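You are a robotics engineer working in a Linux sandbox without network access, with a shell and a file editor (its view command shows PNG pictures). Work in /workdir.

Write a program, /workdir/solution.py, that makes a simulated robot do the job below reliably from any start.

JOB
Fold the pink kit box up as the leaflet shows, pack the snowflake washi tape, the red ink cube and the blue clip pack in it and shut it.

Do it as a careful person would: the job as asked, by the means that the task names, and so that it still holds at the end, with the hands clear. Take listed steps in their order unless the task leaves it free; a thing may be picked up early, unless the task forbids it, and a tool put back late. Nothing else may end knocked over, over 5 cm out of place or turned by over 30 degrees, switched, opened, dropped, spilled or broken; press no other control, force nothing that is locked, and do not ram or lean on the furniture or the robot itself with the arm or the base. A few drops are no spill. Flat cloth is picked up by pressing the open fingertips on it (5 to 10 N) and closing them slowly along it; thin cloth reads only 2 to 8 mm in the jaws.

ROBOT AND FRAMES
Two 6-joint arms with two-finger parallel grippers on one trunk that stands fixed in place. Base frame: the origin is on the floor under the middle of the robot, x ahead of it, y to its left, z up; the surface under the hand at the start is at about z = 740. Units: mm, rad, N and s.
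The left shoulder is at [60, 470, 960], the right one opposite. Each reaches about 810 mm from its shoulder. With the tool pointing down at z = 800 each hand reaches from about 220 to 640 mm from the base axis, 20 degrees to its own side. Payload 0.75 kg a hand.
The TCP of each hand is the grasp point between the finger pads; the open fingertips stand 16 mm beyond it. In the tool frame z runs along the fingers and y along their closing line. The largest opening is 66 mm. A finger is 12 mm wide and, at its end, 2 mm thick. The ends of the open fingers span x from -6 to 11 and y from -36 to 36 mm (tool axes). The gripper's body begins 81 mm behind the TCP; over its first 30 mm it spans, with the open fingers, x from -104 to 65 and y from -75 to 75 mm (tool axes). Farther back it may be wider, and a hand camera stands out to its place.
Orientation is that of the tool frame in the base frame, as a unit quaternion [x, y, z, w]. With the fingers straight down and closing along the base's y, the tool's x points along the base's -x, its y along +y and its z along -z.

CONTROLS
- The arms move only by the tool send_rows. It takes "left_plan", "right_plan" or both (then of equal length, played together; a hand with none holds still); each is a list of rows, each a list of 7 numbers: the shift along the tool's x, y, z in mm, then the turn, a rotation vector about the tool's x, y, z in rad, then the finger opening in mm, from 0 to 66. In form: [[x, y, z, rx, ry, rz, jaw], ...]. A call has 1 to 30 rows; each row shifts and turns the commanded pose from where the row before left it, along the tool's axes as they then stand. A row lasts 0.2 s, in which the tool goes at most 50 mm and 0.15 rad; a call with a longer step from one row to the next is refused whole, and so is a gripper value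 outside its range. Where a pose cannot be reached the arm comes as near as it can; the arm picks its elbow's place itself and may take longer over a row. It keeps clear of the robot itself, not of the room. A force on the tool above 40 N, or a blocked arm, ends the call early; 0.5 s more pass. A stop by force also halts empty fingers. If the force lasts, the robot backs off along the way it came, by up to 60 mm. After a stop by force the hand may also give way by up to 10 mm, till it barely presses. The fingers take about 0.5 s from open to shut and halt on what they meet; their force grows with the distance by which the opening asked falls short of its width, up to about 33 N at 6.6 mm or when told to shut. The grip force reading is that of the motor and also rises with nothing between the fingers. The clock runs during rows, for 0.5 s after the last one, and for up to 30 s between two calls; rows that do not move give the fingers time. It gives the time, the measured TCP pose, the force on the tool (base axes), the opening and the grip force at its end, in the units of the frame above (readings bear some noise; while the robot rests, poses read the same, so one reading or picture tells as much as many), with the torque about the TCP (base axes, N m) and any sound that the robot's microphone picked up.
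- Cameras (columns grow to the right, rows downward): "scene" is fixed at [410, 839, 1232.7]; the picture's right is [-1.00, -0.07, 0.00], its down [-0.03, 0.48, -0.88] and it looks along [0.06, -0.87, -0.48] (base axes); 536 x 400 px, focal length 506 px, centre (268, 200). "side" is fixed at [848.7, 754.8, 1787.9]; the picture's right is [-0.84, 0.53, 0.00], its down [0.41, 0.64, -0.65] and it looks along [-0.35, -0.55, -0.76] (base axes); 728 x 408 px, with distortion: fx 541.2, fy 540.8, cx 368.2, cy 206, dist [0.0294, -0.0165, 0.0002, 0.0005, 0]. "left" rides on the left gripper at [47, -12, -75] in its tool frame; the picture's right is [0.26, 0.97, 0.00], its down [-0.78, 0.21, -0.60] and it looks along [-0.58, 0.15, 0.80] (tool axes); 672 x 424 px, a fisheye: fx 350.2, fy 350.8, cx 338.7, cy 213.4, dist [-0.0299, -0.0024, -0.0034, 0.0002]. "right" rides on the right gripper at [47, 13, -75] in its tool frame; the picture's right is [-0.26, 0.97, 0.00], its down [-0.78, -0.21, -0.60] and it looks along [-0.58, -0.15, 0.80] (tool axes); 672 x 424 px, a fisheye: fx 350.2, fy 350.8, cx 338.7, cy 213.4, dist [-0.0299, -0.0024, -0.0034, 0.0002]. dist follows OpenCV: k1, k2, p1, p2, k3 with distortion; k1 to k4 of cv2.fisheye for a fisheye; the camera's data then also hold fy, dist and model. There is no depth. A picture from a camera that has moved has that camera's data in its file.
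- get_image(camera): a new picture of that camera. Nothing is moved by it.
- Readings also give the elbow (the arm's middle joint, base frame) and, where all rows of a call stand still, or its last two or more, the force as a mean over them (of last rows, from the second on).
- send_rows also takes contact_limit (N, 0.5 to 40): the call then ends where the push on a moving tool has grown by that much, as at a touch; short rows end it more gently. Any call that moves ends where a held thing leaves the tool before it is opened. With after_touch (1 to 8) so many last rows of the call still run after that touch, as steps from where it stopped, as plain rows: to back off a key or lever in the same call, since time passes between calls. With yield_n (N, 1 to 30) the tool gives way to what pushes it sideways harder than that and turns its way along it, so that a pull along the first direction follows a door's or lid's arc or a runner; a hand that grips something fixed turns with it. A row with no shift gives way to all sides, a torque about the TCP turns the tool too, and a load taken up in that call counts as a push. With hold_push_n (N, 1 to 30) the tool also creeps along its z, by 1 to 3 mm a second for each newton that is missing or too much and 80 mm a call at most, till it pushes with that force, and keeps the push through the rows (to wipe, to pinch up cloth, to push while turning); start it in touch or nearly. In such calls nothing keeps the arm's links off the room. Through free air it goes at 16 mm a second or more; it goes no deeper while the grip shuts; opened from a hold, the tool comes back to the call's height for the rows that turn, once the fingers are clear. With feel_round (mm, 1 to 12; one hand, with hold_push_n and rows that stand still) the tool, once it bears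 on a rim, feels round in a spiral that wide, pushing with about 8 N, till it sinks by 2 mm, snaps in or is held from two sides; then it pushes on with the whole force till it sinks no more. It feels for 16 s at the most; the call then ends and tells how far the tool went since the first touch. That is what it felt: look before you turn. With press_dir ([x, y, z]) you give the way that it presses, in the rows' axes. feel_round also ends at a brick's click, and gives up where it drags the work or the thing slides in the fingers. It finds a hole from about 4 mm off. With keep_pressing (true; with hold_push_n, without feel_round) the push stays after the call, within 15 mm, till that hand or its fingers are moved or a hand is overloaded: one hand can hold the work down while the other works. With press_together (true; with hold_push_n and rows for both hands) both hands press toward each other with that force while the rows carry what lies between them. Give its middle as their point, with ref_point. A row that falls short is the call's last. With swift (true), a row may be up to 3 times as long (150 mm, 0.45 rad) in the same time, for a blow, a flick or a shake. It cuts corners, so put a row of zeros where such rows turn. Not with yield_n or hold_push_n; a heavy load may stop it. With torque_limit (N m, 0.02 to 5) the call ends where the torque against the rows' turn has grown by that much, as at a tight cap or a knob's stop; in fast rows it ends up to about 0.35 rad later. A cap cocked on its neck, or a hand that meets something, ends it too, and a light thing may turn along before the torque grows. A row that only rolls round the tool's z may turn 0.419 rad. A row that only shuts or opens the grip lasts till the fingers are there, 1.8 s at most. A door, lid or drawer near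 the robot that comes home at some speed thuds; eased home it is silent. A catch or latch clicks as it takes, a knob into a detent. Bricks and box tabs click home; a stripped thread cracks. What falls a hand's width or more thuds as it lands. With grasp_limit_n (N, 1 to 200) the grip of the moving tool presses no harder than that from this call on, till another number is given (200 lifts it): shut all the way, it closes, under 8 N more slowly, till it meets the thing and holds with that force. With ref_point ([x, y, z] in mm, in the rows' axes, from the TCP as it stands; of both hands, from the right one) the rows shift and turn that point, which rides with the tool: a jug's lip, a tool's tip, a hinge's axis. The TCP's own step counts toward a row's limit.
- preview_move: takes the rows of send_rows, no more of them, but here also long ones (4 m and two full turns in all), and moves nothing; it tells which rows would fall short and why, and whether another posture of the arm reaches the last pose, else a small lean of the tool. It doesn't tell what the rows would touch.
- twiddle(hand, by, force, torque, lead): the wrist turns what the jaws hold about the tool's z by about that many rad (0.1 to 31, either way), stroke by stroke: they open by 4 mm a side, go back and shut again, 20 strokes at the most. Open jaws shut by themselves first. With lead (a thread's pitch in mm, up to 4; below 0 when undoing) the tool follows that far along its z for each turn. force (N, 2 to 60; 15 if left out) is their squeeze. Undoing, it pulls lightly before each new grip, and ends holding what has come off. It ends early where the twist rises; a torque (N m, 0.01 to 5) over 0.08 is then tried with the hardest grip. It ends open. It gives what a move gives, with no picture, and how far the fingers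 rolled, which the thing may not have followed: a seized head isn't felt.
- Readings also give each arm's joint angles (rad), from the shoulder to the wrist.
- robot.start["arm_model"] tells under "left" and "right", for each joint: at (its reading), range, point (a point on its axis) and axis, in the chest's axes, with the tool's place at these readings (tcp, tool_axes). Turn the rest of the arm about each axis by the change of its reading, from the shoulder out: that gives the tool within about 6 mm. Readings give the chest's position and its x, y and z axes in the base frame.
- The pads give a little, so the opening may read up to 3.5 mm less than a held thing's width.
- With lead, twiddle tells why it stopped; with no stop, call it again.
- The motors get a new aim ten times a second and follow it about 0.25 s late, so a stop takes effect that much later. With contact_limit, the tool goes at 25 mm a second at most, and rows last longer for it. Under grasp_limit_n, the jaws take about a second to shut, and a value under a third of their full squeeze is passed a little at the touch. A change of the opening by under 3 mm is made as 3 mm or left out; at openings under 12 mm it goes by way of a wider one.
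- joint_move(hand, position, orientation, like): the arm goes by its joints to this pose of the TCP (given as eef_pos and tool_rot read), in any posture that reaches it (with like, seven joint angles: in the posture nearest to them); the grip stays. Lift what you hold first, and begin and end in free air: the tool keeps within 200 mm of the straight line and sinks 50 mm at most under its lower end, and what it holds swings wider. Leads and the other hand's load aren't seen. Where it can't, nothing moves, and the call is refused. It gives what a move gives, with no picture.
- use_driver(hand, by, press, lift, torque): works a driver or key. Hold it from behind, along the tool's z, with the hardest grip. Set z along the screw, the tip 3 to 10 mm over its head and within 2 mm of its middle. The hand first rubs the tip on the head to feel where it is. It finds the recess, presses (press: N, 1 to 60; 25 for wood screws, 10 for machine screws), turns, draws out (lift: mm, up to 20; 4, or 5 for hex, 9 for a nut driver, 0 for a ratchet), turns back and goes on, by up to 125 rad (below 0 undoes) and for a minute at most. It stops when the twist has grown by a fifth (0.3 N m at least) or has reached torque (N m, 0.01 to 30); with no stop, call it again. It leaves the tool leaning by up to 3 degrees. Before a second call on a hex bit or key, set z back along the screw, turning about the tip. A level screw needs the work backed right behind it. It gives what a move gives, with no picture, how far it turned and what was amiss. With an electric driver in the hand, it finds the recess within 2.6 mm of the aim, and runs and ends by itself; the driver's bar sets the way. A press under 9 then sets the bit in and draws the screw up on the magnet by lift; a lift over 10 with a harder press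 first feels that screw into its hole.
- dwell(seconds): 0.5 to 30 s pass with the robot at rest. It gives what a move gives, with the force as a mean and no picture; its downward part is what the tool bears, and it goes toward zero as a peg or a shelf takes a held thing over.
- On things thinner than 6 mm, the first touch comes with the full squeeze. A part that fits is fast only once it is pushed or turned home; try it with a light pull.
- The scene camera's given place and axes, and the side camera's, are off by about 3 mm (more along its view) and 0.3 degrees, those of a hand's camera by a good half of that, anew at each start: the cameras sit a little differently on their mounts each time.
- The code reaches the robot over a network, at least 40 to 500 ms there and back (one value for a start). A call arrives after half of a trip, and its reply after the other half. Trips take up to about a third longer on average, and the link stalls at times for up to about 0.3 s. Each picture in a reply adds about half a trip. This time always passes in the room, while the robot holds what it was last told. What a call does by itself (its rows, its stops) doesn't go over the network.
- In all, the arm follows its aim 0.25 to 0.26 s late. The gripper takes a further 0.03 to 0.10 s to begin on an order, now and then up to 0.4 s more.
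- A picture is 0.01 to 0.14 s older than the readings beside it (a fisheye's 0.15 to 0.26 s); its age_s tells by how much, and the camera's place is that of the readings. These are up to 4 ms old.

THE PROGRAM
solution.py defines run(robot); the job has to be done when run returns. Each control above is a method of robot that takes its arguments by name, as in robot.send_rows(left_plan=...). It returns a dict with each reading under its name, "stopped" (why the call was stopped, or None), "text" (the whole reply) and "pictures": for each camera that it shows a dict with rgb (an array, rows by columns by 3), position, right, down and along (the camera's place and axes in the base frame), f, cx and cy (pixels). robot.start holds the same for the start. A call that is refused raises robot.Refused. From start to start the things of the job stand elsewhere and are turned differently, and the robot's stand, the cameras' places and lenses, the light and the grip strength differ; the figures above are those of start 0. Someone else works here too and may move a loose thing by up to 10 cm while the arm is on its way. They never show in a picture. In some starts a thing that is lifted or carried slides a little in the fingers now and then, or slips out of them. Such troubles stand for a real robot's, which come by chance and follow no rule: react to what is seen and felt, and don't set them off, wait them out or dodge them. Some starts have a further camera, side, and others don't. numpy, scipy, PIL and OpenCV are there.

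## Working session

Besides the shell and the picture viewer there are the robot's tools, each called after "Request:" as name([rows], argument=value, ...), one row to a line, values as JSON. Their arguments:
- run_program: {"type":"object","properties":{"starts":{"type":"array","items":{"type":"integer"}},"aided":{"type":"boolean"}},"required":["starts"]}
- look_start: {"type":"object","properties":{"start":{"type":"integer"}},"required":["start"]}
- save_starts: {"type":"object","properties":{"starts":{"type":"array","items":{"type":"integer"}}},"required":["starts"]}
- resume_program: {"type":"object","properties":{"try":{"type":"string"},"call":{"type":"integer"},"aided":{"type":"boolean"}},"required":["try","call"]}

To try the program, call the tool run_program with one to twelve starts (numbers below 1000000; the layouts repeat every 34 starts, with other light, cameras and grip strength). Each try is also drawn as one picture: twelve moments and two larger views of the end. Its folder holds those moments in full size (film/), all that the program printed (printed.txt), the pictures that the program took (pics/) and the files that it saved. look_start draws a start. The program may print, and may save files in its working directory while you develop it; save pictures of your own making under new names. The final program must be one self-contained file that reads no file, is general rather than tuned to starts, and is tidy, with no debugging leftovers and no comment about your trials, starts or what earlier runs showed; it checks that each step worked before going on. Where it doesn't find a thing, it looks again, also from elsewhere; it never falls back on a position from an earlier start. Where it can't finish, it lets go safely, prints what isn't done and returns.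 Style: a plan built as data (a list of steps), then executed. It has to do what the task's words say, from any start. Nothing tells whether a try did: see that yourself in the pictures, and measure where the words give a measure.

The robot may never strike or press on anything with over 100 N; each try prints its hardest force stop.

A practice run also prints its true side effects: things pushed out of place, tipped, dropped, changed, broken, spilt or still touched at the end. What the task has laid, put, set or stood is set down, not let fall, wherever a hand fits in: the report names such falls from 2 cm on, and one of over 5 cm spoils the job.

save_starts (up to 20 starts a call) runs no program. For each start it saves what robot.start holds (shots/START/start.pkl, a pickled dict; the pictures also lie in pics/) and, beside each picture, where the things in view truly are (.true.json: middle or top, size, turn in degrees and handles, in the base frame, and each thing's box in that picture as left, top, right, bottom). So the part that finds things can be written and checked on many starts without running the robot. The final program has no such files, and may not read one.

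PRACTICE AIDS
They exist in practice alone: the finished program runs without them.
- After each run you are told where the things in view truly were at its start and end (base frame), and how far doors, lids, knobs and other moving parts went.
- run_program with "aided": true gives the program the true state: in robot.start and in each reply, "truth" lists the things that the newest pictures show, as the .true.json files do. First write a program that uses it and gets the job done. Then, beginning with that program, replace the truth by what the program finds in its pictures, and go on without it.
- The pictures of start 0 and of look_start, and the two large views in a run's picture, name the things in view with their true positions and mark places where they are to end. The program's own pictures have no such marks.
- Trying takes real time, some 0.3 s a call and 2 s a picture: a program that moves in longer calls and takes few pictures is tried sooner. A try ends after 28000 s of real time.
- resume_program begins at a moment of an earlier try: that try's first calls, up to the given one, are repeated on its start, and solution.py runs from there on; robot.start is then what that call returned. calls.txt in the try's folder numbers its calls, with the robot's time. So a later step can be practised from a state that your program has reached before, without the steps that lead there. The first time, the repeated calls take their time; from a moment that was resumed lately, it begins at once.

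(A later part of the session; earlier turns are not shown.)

```bash
cd /workdir && ls && wc -l src/*.py && cat src/h_plan.py
```

```text
build.sh
cam.py
dev.py
dry.py
dryhash.py
e1.py
e2.py
ed.py
eff.py
exp1.py
exp2.py
exp3.py
exp4.py
exp5.py
exp6.py
h1.txt
h2.txt
h3.txt
h4.txt
harness.py
kin.py
lay.py
lg.py
lk.py
model.py
off.py
old_skills.py
ov.py
pics
poses.json
ref.npy
runs
see.py
sheet.py
shots
solution.py
src
src_049
src_050
src_051
src_052
src_053
src_054
src_055
src_055pre
src_058
src_062
src_ok046
src_ok047
start0
t1.py
t10.py
t11.py
t12.py
t13.py
t14.py
t15.py
t16.py
t17.py
t18.py
t19.py
t2.py
t20.py
t21.py
t22.py
t23.py
t24.py
t25.py
t26.py
t27.py
t28.py
t29.py
t3.py
t30.py
t31.py
t32.py
t33.py
t34.py
t35.py
t36.py
t37.py
t38.py
t4.py
t5.py
t6.py
t7.py
t8.py
t9.py
v
x0.py
x1.py
x10.py
x2.py
x3.py
x4.py
x5.py
x6.py
x7.py
x8.py
x9.py
xlib.py
   106 src/a_kin.py
   143 src/b_box.py
   305 src/c_see.py
   220 src/d_move.py
   107 src/e_room.py
   818 src/f_skills.py
   281 src/g_pack.py
   103 src/h_plan.py
  2083 total
# ---------------------------------------------------------------- The plan

# Places of the box's base at which both arms have room for a step.
FAR, NEAR, HIGH = np.array([354.0, 14.0, 0.04]), np.array([424.0, 36.0, 0.11]), np.array([338.0, 62.0, 0.03])


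@dataclass
class Step:
    """What to do, where the box has to lie for it, and the folds whose sum must then have reached an angle; the
    steps that it needs, the states that trouble may leave, and whether a look alone cannot tell that it is done."""
    what: str
    skill: Callable
    arguments: tuple = ()
    station: np.ndarray = None
    folds: tuple = ()
    least: float = 0.0
    tries: int = 6
    needs: tuple = ()
    guesses: list = None
    felt: bool = False


EARS = ["left back ear", "right back ear", "left front ear", "right front ear"]
TOP, BACK = ("wall top", "inner wall"), ("back wall", "lid")
# Spots of the base on which one hand may hold the blank down while the other folds a wall.
LEFT_HOLDS, RIGHT_HOLDS = [(14, 0), (30, 0), (48, 0)], [(-14, 0), (-30, 0), (-48, 0)]
FRONT_HOLDS, BACK_HOLDS = [(0, 20), (0, 34), (0, 48)], [(0, 0), (0, -20)]

START_LEFT = Step("start the left side", Worker.start_side, ("left",), FAR, ("left side",), 5, tries=8)
START_RIGHT = Step("start the right side", Worker.start_side, ("right",), NEAR, ("right side",), 5, tries=8)
START_FRONT = Step("start the front wall", Worker.start_front_wall, (), FAR, ("front wall",), 4)
START_BACK = Step("start the back wall", Worker.lift_edge, (Crease("back wall"), 209.5, 7, 28, BACK_HOLDS),
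                  FAR, BACK, 3, tries=8)
LID_FOLDS = (*[Step(f"fold the {wing}", Worker.fold_wing, (wing,), HIGH, (wing,), 85) for wing in WINGS],
             Step("fold the lid flap", Worker.fold_flap, (106,), HIGH, ("lid flap",), 40))

PLAN = [
    Step("find the box", Worker.get_ready),
    Step("slide the board aside", Worker.clear_board),
    Step("bring the box between the arms", Worker.calibrate_arms, (), FAR),
    START_LEFT,
    START_RIGHT,
    Step("fold the left side up", Worker.fold_up, ("left side", 47.3, 150, LEFT_HOLDS),
         NEAR, ("left side",), 75, needs=(START_LEFT,)),
    Step("fold the right side up", Worker.fold_up, ("right side", 47.3, 150, RIGHT_HOLDS),
         FAR, ("right side",), 75, needs=(START_RIGHT,)),
    *[Step(f"fold the {ear} in", Worker.fold_ear, (ear,), FAR, (ear,), 78) for ear in EARS],
    START_FRONT,
    Step("fold the front wall up", Worker.fold_up, ("front wall", 98.2, 92, FRONT_HOLDS),
         FAR, ("front wall",), 30, needs=(START_FRONT,)),
    Step("crease the wall top", Worker.crease_wall_top, (), FAR, TOP, 35),
    Step("roll the inner wall over", Worker.roll_over, (), FAR, TOP, 170, guesses=UNROLLED + [LOCKED], felt=True),
    START_BACK,
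    Step("raise the back wall", Worker.fold_up, ("back wall", 209.5, 102, BACK_HOLDS),
         FAR, BACK, 38, needs=(START_BACK,)),
    Step("fold the back wall up", Worker.stand_back_wall, (), FAR, BACK, 65),
    *LID_FOLDS,
    *[Step(f"pack the {name}", Worker.pack, (name,), FAR, tries=8) for name in GOODS],
    Step("shut the lid", Worker.shut_lid, (), HIGH, BACK, 170, needs=LID_FOLDS, guesses=[SHUT] + SPRUNG, felt=True),
    Step("push the box out of the board's way", Worker.push_box_clear),
    Step("slide the board back", Worker.return_board),
]


def carry_out(worker, step):
    """Tries a step till it has worked; after trouble the hands back off and the box is looked for anew."""
    folded = lambda: sum(worker.belief.angles[name] for name in step.folds) >= step.least
    guesses = step.guesses or [{name: angle} for name in step.folds[:1] for angle in (0, 30, 60, 85)]
    troubled = False
    for attempt in range(step.tries):
        try:
            if troubled:
                worker.back_off()
                bent = {name: worker.belief.angles[name] for fold in step.folds for name in lineage(fold)}
                worker.find_box([bent] + guesses if worker.folding else [{}])
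            troubled = worker.folding = False
            if step.folds and not step.felt and folded():
                return True
            if not all(carry_out(worker, earlier) for earlier in step.needs):
                return False
            if step.station is not None and worker.off_station(step.station) > (13 if attempt else 22):
                worker.bring_box(step.station)
            step.skill(worker, *step.arguments)
            worker.folding = False
            if folded():
                return True
        except (Trouble, np.linalg.LinAlgError, worker.robot.Refused) as trouble:
            print(f"While trying to {step.what}: {trouble}")
            troubled = True
    return False


def run(robot):
    worker, left = Worker(robot), list(PLAN)
    while left and carry_out(worker, left[0]):
        left.pop(0)
    for _ in range(3):
        try:
            worker.back_off()
            break
        except (Trouble, robot.Refused) as trouble:
            print(f"While taking the hands away: {trouble}")
    print("Not done: " + "; ".join(step.what for step in left) if left else "The box is folded, packed and shut.")
```

```bash
cd /workdir && ls runs/062_start137 && cat runs/062_start137/printed.txt && cat runs/062_start137/calls.txt | tail -60
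```

```text
calls.txt
film
film.png
pics
printed.txt
solution.py
While trying to shut the lid: there is no room for both hands
While trying to shut the lid: there is no room for both hands
While trying to shut the lid: there is no room for both hands
While trying to shut the lid: there is no room for both hands
While trying to shut the lid: there is no room for both hands
While trying to shut the lid: there is no room for both hands
Not done: shut the lid; push the box out of the board's way; slide the board back
580 1245.4 s dwell
581 1249.4 s send_rows
582 1251.8 s send_rows
583 1254.0 s send_rows
584 1255.2 s send_rows
585 1255.3 s get_image
586 1258.7 s send_rows
587 1262.3 s send_rows
588 1262.4 s get_image
589 1267.1 s send_rows
590 1268.9 s send_rows
591 1269.0 s get_image
592 1275.6 s send_rows
593 1276.8 s send_rows
594 1278.6 s send_rows
595 1279.4 s send_rows
596 1279.5 s get_image
597 1281.3 s send_rows
598 1282.9 s send_rows
599 1286.5 s send_rows
600 1292.1 s dwell
601 1296.3 s send_rows
602 1297.6 s send_rows
603 1299.8 s send_rows
604 1301.0 s send_rows
605 1303.2 s send_rows
606 1306.8 s send_rows
607 1306.9 s get_image
608 1307.9 s send_rows
609 1311.5 s send_rows
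610 1312.3 s send_rows
611 1312.5 s get_image
612 1312.6 s get_image
613 1316.4 s send_rows
614 1316.5 s get_image
615 1320.1 s send_rows
616 1320.9 s send_rows
617 1321.0 s get_image
618 1321.2 s get_image
619 1325.0 s send_rows
620 1325.0 s get_image
621 1328.7 s send_rows
622 1329.5 s send_rows
623 1329.6 s get_image
624 1329.7 s get_image
625 1333.5 s send_rows
626 1333.6 s get_image
627 1337.0 s send_rows
628 1337.8 s send_rows
629 1337.9 s get_image
630 1338.1 s get_image
631 1341.9 s send_rows
632 1342.0 s get_image
633 1345.4 s send_rows
634 1346.2 s send_rows
635 1346.3 s get_image
636 1346.5 s get_image
637 1350.3 s send_rows
638 1350.4 s get_image
639 1353.8 s send_rows
```

```bash
cd /workdir && sed -n 1,420p src/f_skills.py
```

```text
# ---------------------------------------------------------------- Ways about a crease

@dataclass
class Crease:
    """Places and hand poses about a crease. Angles count from the flat panel, as the fold's do; with back, the
    panel stays put and the rest of the box turns about it."""
    name: str
    back: bool = False
    flip: int = 1
    pitch: float = 76.0
    gap: float = 40.0
    tilt: float = 0.0

    def placed(self, frames):
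        parent, hinge, outward, _ = PANELS[self.name]
        R, t = frames[parent]
        self.out, self.up = R @ [*outward, 0] * (-1 if self.back else 1), R[:, 2]
        self.origin, axis = t + R @ [*hinge, 0], np.cross(self.out, self.up)
        self.axis = axis if axis[2] > 0 else -axis
        return self

    def ray(self, angle):
        return self.out * cos(angle) + self.up * sin(angle)

    def point(self, radius, angle, outside=CARD / 2):
        return self.origin + radius * self.ray(angle) + outside * self.ray(angle - 90)

    def finger(self, point, push=np.zeros(3), pitch=None, gap=None):
        """The open hand astride the crease, with its outer fingertip at a point and its fingers at a pitch."""
        pitch, gap = self.pitch if pitch is None else pitch, self.gap if gap is None else gap
        lever = gap / 2 * self.ray(pitch - 90)
        R = tool_axes(-self.ray(pitch), self.flip * self.ray(pitch - 90)) @ ry(np.radians(self.tilt))
        return Way(point - lever + 5 * abs(sin(self.tilt)) * self.ray(pitch), R, gap, push, lever)

    def beside(self, length):
        return self.finger(self.point(length + 8, 0), -2 * UP)

    def against(self, length, force):
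        return [self.finger(self.point(length, 0), -2 * UP - share * force * self.out) for share in (0.2, 1)]

    def lifting(self, length, force, last):
        """The fingertip pushes on the edge of a flat panel and takes it up by friction."""
        arcs = np.cumsum(np.minimum(np.arange(1, 99), 5.0))
        angles = np.degrees(arcs / length)
        return [self.finger(self.point(length, a), 120 / length * self.ray(a + 90) - force * self.ray(a))
                for a in angles[angles < last]]

    def sweeping(self, length, force, first, last):
        """The finger carries the edge of a raised panel up on its pad, then pushes the panel over with its tip."""
        ways, start = [], min(13.0, length * sin(first))
        low, high = np.degrees(np.arcsin(np.array([start, 33]) / length))
        angles = np.r_[np.arange(low, high, np.degrees(1.8 / length)),
                       np.arange(high, last - 1, np.degrees(3.5 / length + 0.03)), last]
        for a in angles[angles > first - 2]:
            point = self.point(length, a) - np.interp(a, (25, 55), (start, 13)) * self.ray(max(a, self.pitch))
            onward, inward = np.interp(a, (0, 90), (50, 150)) / length, np.interp(a, (35, 60), (force, 0))
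            ways.append(self.finger(point, onward * self.ray(a + 90) - inward * self.ray(a)))
        return ways

    def pinching(self, radius, angle, height, jaw=0.0):
        """The fingers come down along a rising crease and hold its panel by the faces."""
        R = tool_axes(-self.axis * cos(self.tilt) - self.ray(angle) * sin(self.tilt), self.flip * self.ray(angle + 90))
        return Way(self.point(radius, angle, 0) + height * self.axis, R, jaw)

    def tipping(self, along, angle, jaw=0.0):
        """The fingers hold an ear that stands by the crease, with the tray tipped over the crease by an angle."""
        point = self.point(2.0, angle, -19) + along * np.cross(self.out, self.up)
        R = tool_axes(-self.ray(angle + 90), self.flip * self.ray(angle)) @ ry(np.radians(self.tilt))
        return Way(point, R, jaw, -min(7.0, angle / 3) * UP)

    def inner_wall(self, wall, top, over, radius, outside=0.0):
        """A point of the inner wall, for folds of the front wall, of its top, and of top and inner wall together."""
        return (self.point(47.1, wall, 0) + 6.7 * self.ray(wall + top) + radius * self.ray(wall + over)
                + outside * self.ray(wall + over - 90))

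    def creasing(self, wall, over, jaw=0.0):
        """The fingers hold the inner wall and the wall top by their faces."""
        return replace(self.finger(self.inner_wall(wall, over, over, -4.7), pitch=wall + over, gap=0), jaw=jaw)

    def rolling(self, wall, over):
        """The inner fingertip takes the inner wall up and over the front wall, which the outer fingertip backs."""
        folds = [*np.linspace((wall - 8, over - 8), (90, 90), 18), *np.linspace((90, 93), (90, 153), 21)]
        ways = []
        for wall, over in folds:
            point = self.inner_wall(wall, min(over, 90), over, np.interp(over, (115, 150), (35, 39)), CARD / 2)
            pitch = np.interp(over, (90, 115, 153), (50, 62, 94))
            gap = 56 if over <= 90 else (CARD / 2 - (point - self.origin) @ self.out) / sin(pitch)
            push = -np.interp(over, (55, 90, 125, 150), (0, 9, 9, 3)) * self.up
            ways.append(self.finger(point + gap * self.ray(pitch - 90), push, pitch, gap))
        return [replace(way, lever=np.zeros(3)) for way in ways]

    def clicking(self, pitch, jaw=0.0):
        """The fingers squeeze the front wall and the inner wall together low down."""
        return replace(self.finger(self.point(9.5, 90, -3.4), -2 * self.up, pitch, 0), jaw=jaw)

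    def on_lid(self, wall, lid, radius, outside=CARD / 2):
        return self.point(46.9, wall, 0) + radius * self.ray(wall + lid) + outside * self.ray(wall + lid - 90)

    def shutting(self, wall, lid, radius=48.0, pitch=48.0):
        """The upper fingertip pushes the lid over, and the lower one comes to back the wall."""
        point, gap = self.on_lid(wall, lid, radius), 56.0
        if lid > 44:
            pitch = max(pitch, np.degrees(np.arcsin((CARD / 2 - (point - self.origin) @ self.out) / gap)))
        way = self.finger(point + gap * self.ray(pitch - 90), 110 / radius * self.ray(wall + lid + 90), pitch, gap)
        return replace(way, lever=-way.lever)

    def swinging(self, wall, lid, last):
        """From behind the leaning lid till the back wall stands and the lid is folded to an angle."""
        first = [np.interp(wall + lid, (52, 75), values) for values in ((118, 42), (12, 30))]
        keys = np.array([(wall - 9, lid, *first), (80, max(lid, 10) + 6, 42, 33), (91, 44, 42, 36), (91, last, 48, 48)])
        between = [key for a, b in zip(keys, keys[1:]) for key in np.linspace(a, b, 7)[:-1]]
        return [self.shutting(*key) for key in between + [keys[-1]]]

    def from_front(self, point, push=np.zeros(3), pitch=22.0):
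        """Shut fingers that reach in from the box's front, with their lower edges level."""
        R = tool_axes(self.ray(-pitch), np.cross(self.up, self.out))
        return Way(point, R, 0.0, push)

    def on_flap(self, lid, flap, radius):
        over = 90 + lid + flap
        point = self.on_lid(90, lid, 122.8, 0) + radius * self.ray(over) + 3 * self.ray(over - 90)
        return self.from_front(point, 3 * self.ray(over + 90))


LOCKED = {"front wall": 89.5, "wall top": 89, "inner wall": 90.5, "left side": 89, "right side": 89,
          "left front ear": 90, "right front ear": 90}
UNROLLED = [{"front wall": 47, "wall top": 50, "inner wall": inner} for inner in (5, 30, 58)]
SHUT = {"back wall": 88, "lid": 92, "lid flap": 86}
SPRUNG = [dict(zip(SHUT, angles)) for angles in ((50, 32, 52), (50, 50, 52), (86, 72, 60))]
WINGS = ("left lid wing", "right lid wing")

# Where to press on a flat panel to tow the blank, and how little the blank then swings round (a radius of gyration).
TOW_SPOTS = {"base": (0, 0, 600), "inner wall": (0, -142, 280), "lid": (0, 175, 400),
             "left front ear": (-100, -90, 135), "right front ear": (100, -90, 135),
             "left lid wing": (-92, 188, 150), "right lid wing": (92, 188, 150)}


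def resting(folded):
    """The angle to which a crease springs back from a fold."""
    return 0.68 * (folded - 21)


def towed(place, spot, shifts):
    """The blank's places along the way when it is towed at a spot by each of some shifts."""
    point, arm = complex(*spot[:2]), complex(spot[0], spot[1] - 40)
    start, yaw = complex(*place[:2]) + point * np.exp(1j * place[2]), np.full(len(shifts), place[2])
    places = []
    for share in np.linspace(0.1, 1, 10):
        yaw = yaw + (np.conj(arm * np.exp(1j * yaw)) * shifts / 10).imag / (abs(arm) ** 2 + spot[2] ** 2)
        centre = start + share * shifts - point * np.exp(1j * yaw)
        places.append(np.c_[centre.real, centre.imag, yaw])
    return np.array(places)


# ---------------------------------------------------------------- Skills

class Folder(Body):
    """What the hands can do with the box."""

    def __init__(self, robot):
        super().__init__(robot)
        self.farthest, self.wing_folds, self.things, self.packed = None, {}, {}, []
        self.folding = False

    def at(self, x, y, z):
        return np.array([*self.belief.place[:2], TABLE]) + self.along(x, y, z)

    def along(self, x, y, z):
        return rz(self.belief.place[2]) @ [x, y, z]

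    def hinge(self, name):
        R, t = self.belief.frames()[name]
        return t + R @ [*PANELS[name][1], 0]

    def card(self, but=()):
        """Points of all that stands up from the table, leaving out some panels or goods."""
        places = {**self.things, **{name: self.slot(name) for name in self.packed}}
        goods = [np.linspace(top, np.roll(top, 1, 0), 3, endpoint=False).reshape(-1, 3)
                 for name, place in places.items() if name in GOODS and name not in but
                 for top in [THINGS[name].outline(place, self.floor_under(place) + THINGS[name].size[2])]]
        return np.concatenate([raised_card(self.belief.frames(), but)] + goods)

    def slot(self, name):
        x, y, angle = SLOTS[name]
        return np.array([*self.at(x, y, 0)[:2], self.belief.place[2] + np.radians(angle)])

    def in_box_frame(self, points):
        return (np.asarray(points)[..., :2] - self.belief.place[:2]) @ rz(self.belief.place[2])[:2, :2]

    def floor_under(self, place):
        if (abs(self.in_box_frame(place)) < PANELS["base"][3][1]).all():
            return TABLE + CARD
        on_board = BOARD in self.things and THINGS[BOARD].margin(self.things[BOARD], place) > 0
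        return TABLE + THINGS[BOARD].size[2] * on_board

    def frames_with(self, folds):
        return panel_frames(self.belief.place, {**self.belief.angles, **folds})

    def swept(self, *folds):
        """Points of raised card in each of some states of folding."""
        return np.concatenate([raised_card(self.frames_with(fold)) for fold in folds])

    def go(self, hand, way):
        """Takes a hand through free air, by a detour if the straight way has no room."""
        arm, card, others = self.arms[hand], self.card(), [self.arms[OTHER[hand]].aim]
        start, parked = arm.aim, replace(PARKED[hand], jaw=way.jaw)
        if start is way:
            return
        routes = [[way]] + [climb(hand, start, z) + by + climb(hand, way, z)[::-1] + [way]
                            for by in ([], [parked]) for z in (90, 150, 230, 290)]
        best = (-np.inf, [])
        for route in routes:
            steps = [step for a, b in zip([start] + route, route) for step in swing(hand, a, b, b is way)]
            low = min(step.p[2] for step in steps) - min(start.p[2], way.p[2], TABLE + 45) + 5
            spare = min(passage(hand, [start] + steps, card, others), low, 3)
            best = max(best, (spare, steps), key=lambda pair: pair[0])
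            if best[0] >= 3:
                break
        if best[0] < 0: print('   go: tight', best[0])  #dev
        self.play({hand: best[1]}, free=True)
        if way is PARKED[hand] and arm.known != "exact":
            self.jump(hand, way)

    def touch_down(self, hand, way):
        steps = self.arms[hand].landing(way)
        self.go(hand, steps[0].moved(25 * UP))
        self.move(hand, steps[0], speed=60, free=True)
        self.move(hand, *steps[1:], speed=20)

    def press_down(self, hand, way):
        """Sets the fingertips on a surface, and tells how much higher it lies than was thought."""
        arm = self.arms[hand]
        self.touch_down(hand, way)
        for _ in range(3):
            miss = (arm.pose[0] - arm.aim.p)[2]
            if abs(miss) > 2.5:
                self.move(hand, replace(arm.aim, p=arm.aim.p + miss * UP), speed=30)
        if abs(arm.aim.p[2] - way.p[2]) > 16:
            raise Trouble("the fingertips did not land where they should")
        return arm.aim.p[2] - way.p[2]

    def park(self):
        for hand in sorted(HANDS, key=lambda hand: -self.arms[hand].aim.p[2]):
            self.go(hand, PARKED[hand])

    def rise(self, hand, height=60):
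        way = self.arms[hand].aim
        self.move(hand, *[way.moved(z * UP) for z in (0, 8, height - 3, height)], free=True)

    def together(self, hand, *ways, speed=120, **options):
        """Moves a hand while the other, which holds the card down, bears against most of its push."""
        steps, hold = self.arms[hand].line(ways, speed), self.arms[OTHER[hand]].aim
        bearing = [replace(hold, push=hold.push * UP - 0.65 * step.push * [1, 1, 0]) for step in steps]
        self.play({hand: steps, OTHER[hand]: bearing}, **options)

    def best_hold(self, hand, spots, force, card, others):
        """The place and attitude in which a hand can hold the card down with most room, and that room."""
        ways = [(touching(spot, R, -force * UP), lean) for spot in spots for lean, R in attitudes((0, 15, 30, 42))]
        return max(((room(hand, [way], card, others) - lean / 20, way) for way, lean in ways), key=lambda pair: pair[0])

    def tray_hold(self, reach=-47.0, force=14.0):
        """The right hand's fingers lie on top of the front wall, which leaves the lid all its room."""
        way = Crease("back wall").placed(self.belief.frames()).from_front(self.at(0, -59, 50.5), -force * UP)
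        depth = reach + 59
        lever = way.R @ [5 + 0.37 * depth, 0, -depth]
        return replace(way, p=way.p - lever, lever=lever, jaw=20)

    def view_from(self, target, attitude, distance=140.0):
        return Way(target + attitude @ [35 + distance / 4, 0, -distance], attitude)

    def near_part(self, hand):
        """A point of the box that a hand can well look at."""
        points = card_points(self.belief.frames())
        nearest = points[np.linalg.norm(points - SHOULDER[hand] - [400, 0, 0], axis=1).argmin()]
        return nearest + 60 * unit(self.at(0, 30, 0) - nearest)

    def views_round(self, hand, target, distance=140.0):
        """Pictures of a place in three attitudes that differ."""
        self.go(OTHER[hand], PARKED[OTHER[hand]])
        toward = np.degrees(np.arctan2(*(SHOULDER[hand] - target)[1::-1]))
        for side, lean, roll in ((0, 10, 0), (70, 25, 70), (-70, 25, -70)):
            ways = [self.view_from(target, leaning(toward + side * k, lean + more, toward + 180 + roll * j), distance)
                    .moved(back * np.array([cos(toward), sin(toward), 0.3]))
                    for back in (0, 70, 140, 210) for more in (0, 15) for k in (1, 0.5) for j in (1, 0.5)]
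            way = next((way for way in ways if room(hand, [way], self.card(), [self.arms[OTHER[hand]].aim]) > 3), None)
            if way:
                self.go(hand, way)
                yield self.picture(hand)

    def calibrate(self, hand):
        """Looks at the box from several sides, which shows the offsets of the arm's joints."""
        if sum(map(self.belief.update, self.views_round(hand, self.near_part(hand)))) < 2:
            raise Trouble(f"the {hand} hand's camera does not show the box")

    def tell_folds(self, hand, guesses):
        """Looks from several sides which of some states of folding the box is in."""
        target = (self.at(0, 0, 30) + np.mean([self.hinge(name) for name in guesses[0]], 0)) / 2
        views = list(self.views_round(hand, target, 180))
        score = lambda guess: sum(self.belief.try_guess(view, guess)[0] for view in views)
        self.belief.expect_folds(max(guesses, key=score), 12)
        for view in views:
            self.belief.update(view)

    def plan_drag(self, hand, start, end, force, riding=()):
        """The room that a hand has to slide something, with the goods that ride on it, and its poses on the way."""
        card, fixed = self.card(), self.card(riding if riding else HINGES)
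        paths = [(lean, [touching(p, R, -force * UP) for p in np.linspace(start, end, 5)])
                 for lean, R in attitudes((0, 15, 30, 42))]
        wrist = lambda path: 100 * (min(inverse(hand, way.p, way.R)[4] for way in path) - 0.42)
        spare = lambda path: min(room(hand, path[:1], card), room(hand, path, fixed), wrist(path))
        return max(((spare(path) - lean / 4, path) for lean, path in paths), key=lambda pair: pair[0])

    def drag(self, hand, path, speed=60):
        """Presses shut fingertips on something flat and slides it along the table."""
        arm, way = self.arms[hand], unit(path[-1].p - path[0].p)
        height, pull = self.press_down(hand, path[0]), path[0].push + 0.5 * np.linalg.norm(path[0].push) * way
        self.move(hand, replace(arm.aim, push=pull), speed=60)
        for share in np.linspace(0, 1, 2 + int(np.linalg.norm(path[-1].p - path[0].p) / 70))[1:]:
            self.move(hand, path[0].toward(path[-1], share).moved(6 * way + height * UP, push=pull), speed=speed)
            height += np.clip((arm.pose[0] - arm.aim.p)[2], -3, 3)
        self.move(hand, replace(arm.aim, push=path[0].push), speed=60)
        self.rise(hand)

    def take_view(self, hand, target, distance=140.0, leans=(0, 20, 40)):
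        """A picture of a place by a hand's camera, from the roomiest side; none if no side has room."""
        card, others, now = self.card(), [self.arms[OTHER[hand]].aim], self.arms[hand].aim
        ways = [(self.view_from(target, R, distance), lean) for lean, R in attitudes(leans, 45)]
        effort = lambda way: np.linalg.norm(rotvec(now.R.T @ way.R))
        score = lambda way, lean: min(room(hand, [way], card, others), 12) - lean / 10 - effort(way)
        way, lean = max(ways, key=lambda pair: score(*pair))
        if score(way, lean) < -20:
            return None
        self.go(hand, way)
        return self.picture(hand)

    def survey(self, hand, target, guesses=({},)):
        """Looks at a part of the box with a hand's camera, and tells whether it was seen."""
        view = self.take_view(hand, target)
        return view is not None and self.belief.update(view, guesses)

    def inspect(self, hand, target, guesses=({},)):
        """Looks at what a step has done."""
        if not self.survey(hand, target, guesses):
            raise Trouble("the box does not look as it should")

    def plan_tow(self, goal):
        """The hand and the path that bring the box nearest to a goal, and where it will then be."""
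        place, frames, plans = self.belief.place, self.belief.frames(), []
        points = cv2.convexHull(card_points(frames)[:, :2].astype(np.float32))[:, 0]
        outline = (points[:, 0] + 1j * points[:, 1] - complex(*place[:2])) * np.exp(-1j * place[2])
        far = lambda y: np.maximum(FAR_EDGE, self.farthest[0] + 8 - 0.15 * abs(y - self.farthest[1]))
        near = np.clip(self.farthest[0] - 490, 130, STAND_EDGE)
        trespass = lambda p: np.max([p.real - far(p.imag), near - p.real, BOARD_LINE + 8 - p.imag], 0)
        allowed = max(0, trespass(points[:, 0] + 1j * points[:, 1]).max())
        grid = np.linspace(-1, 1, 41) * abs(np.linspace(-1, 1, 41)) * 260
        shifts = (grid[:, None] + 1j * grid).ravel()
        for name, spot in TOW_SPOTS.items():
            start = frames[name][0] @ [*spot[:2], CARD / 2] + frames[name][1]
            if frames[name][0][2, 2] < cos(6) or start[2] > TABLE + 9 or start[0] < TABLE_EDGE:
                continue
            places = towed(place, spot, shifts)
            swept = (places[..., 0] + 1j * places[..., 1])[1::4, :, None] + np.exp(1j * places[1::4, :, 2:]) * outline
            off = places[-1] - goal
            miss = np.hypot(np.linalg.norm(off[:, :2], axis=1), 500 * wrap(off[:, 2]))
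            beyond = np.maximum(trespass(swept) - allowed, 0).max((0, 2))
            ends = start + np.c_[shifts.real, shifts.imag, 0 * miss]
            for hand in HANDS:
                reach = np.maximum(*(np.linalg.norm((p - SHOULDER[hand])[..., :2], axis=-1) for p in (start, ends)))
                cost = miss + 20 * beyond + 20 * np.maximum(reach - 660, 0) + reach / 50
                cost += 20 * np.maximum(TABLE_EDGE + 10 - ends[:, 0], 0)
                i = cost.argmin()
                plans.append((cost[i], hand, start, ends[i], places[-1, i]))
        for _, hand, start, end, place in sorted(plans, key=lambda plan: plan[0]):
            spare, path = self.plan_drag(hand, start, end, 12)
            if spare > -6:
                return hand, path, place
        raise Trouble("there is no room to slide the box")

    def tow(self, goal):
        hand, path, place = self.plan_tow(goal)
        self.go(OTHER[hand], PARKED[OTHER[hand]])
        self.go(hand, path[0].moved(-110 * path[0].R[:, 2], jaw=WIDE))
        self.confirm_box(hand)
        self.drag(hand, path)
        self.belief.expect_place(place, 8 + np.linalg.norm(path[-1].p - path[0].p) / 10)
        self.look(self.fixed_cameras[0])
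        return hand, 0.5 * path[-1].p + 0.5 * self.at(0, 0, 0)

    def carry_tray(self, goal):
        """Takes the locked tray by its front wall and slides it toward a place."""
        def path(flip, tilt, pitch, goal):
            creases = [Crease("front wall", flip=flip, tilt=tilt).placed(panel_frames(place, self.belief.angles))
                       for place in np.linspace(self.belief.place, goal, 4)]
            return [replace(c.clicking(pitch), p=c.point(30, 90, -3.4), push=np.zeros(3)) for c in creases]
        change = np.r_[(goal - self.belief.place)[:2], wrap((goal - self.belief.place)[2])]
        card, plans = self.card(["front wall", "left side", "right side"]), []
        for share in (1, 0.5):
            end = self.belief.place + share * change
            paths = [(abs(tilt) / 8 + abs(pitch - 90) / 4, path(flip, tilt, pitch, end))
                     for flip in (1, -1) for tilt in (-30, -15, 0, 15, 30) for pitch in (90, 78)]
            plans += [(min(room(hand, ways[:1], card), room(hand, ways, NOTHING)) - cost + 20 * share - 20,
                       hand, ways, end) for hand in HANDS for cost, ways in paths]
        spare, hand, ways, end = max(plans, key=lambda plan: plan[0])
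        if spare < -18:
            raise Trouble("there is no room to take the tray")
        self.go(OTHER[hand], PARKED[OTHER[hand]])
        self.go(hand, ways[0].moved(90 * UP, jaw=WIDE))
        shift = self.confirm_box(hand)
        ways = [way.moved(shift) for way in ways]
        self.move(hand, ways[0].moved(45 * UP, jaw=40), ways[0].moved(0, jaw=40), speed=60, free=True)
        self.move(hand, *ways[:1] * 3)
        self.check_pinch(hand)
        self.move(hand, *[way.moved(3 * UP) for way in ways], ways[-1], speed=60)
        self.move(hand, *[ways[-1].moved(0, jaw=40)] * 2, ways[-1].moved(60 * UP, jaw=40), free=True)
        self.belief.expect_place(end, 10)
        return hand, self.at(0, 0, 30)

    def off_station(self, station):
        """How far the box is from a station, in mm, with its turn counted in."""
        miss = self.belief.place - station
```

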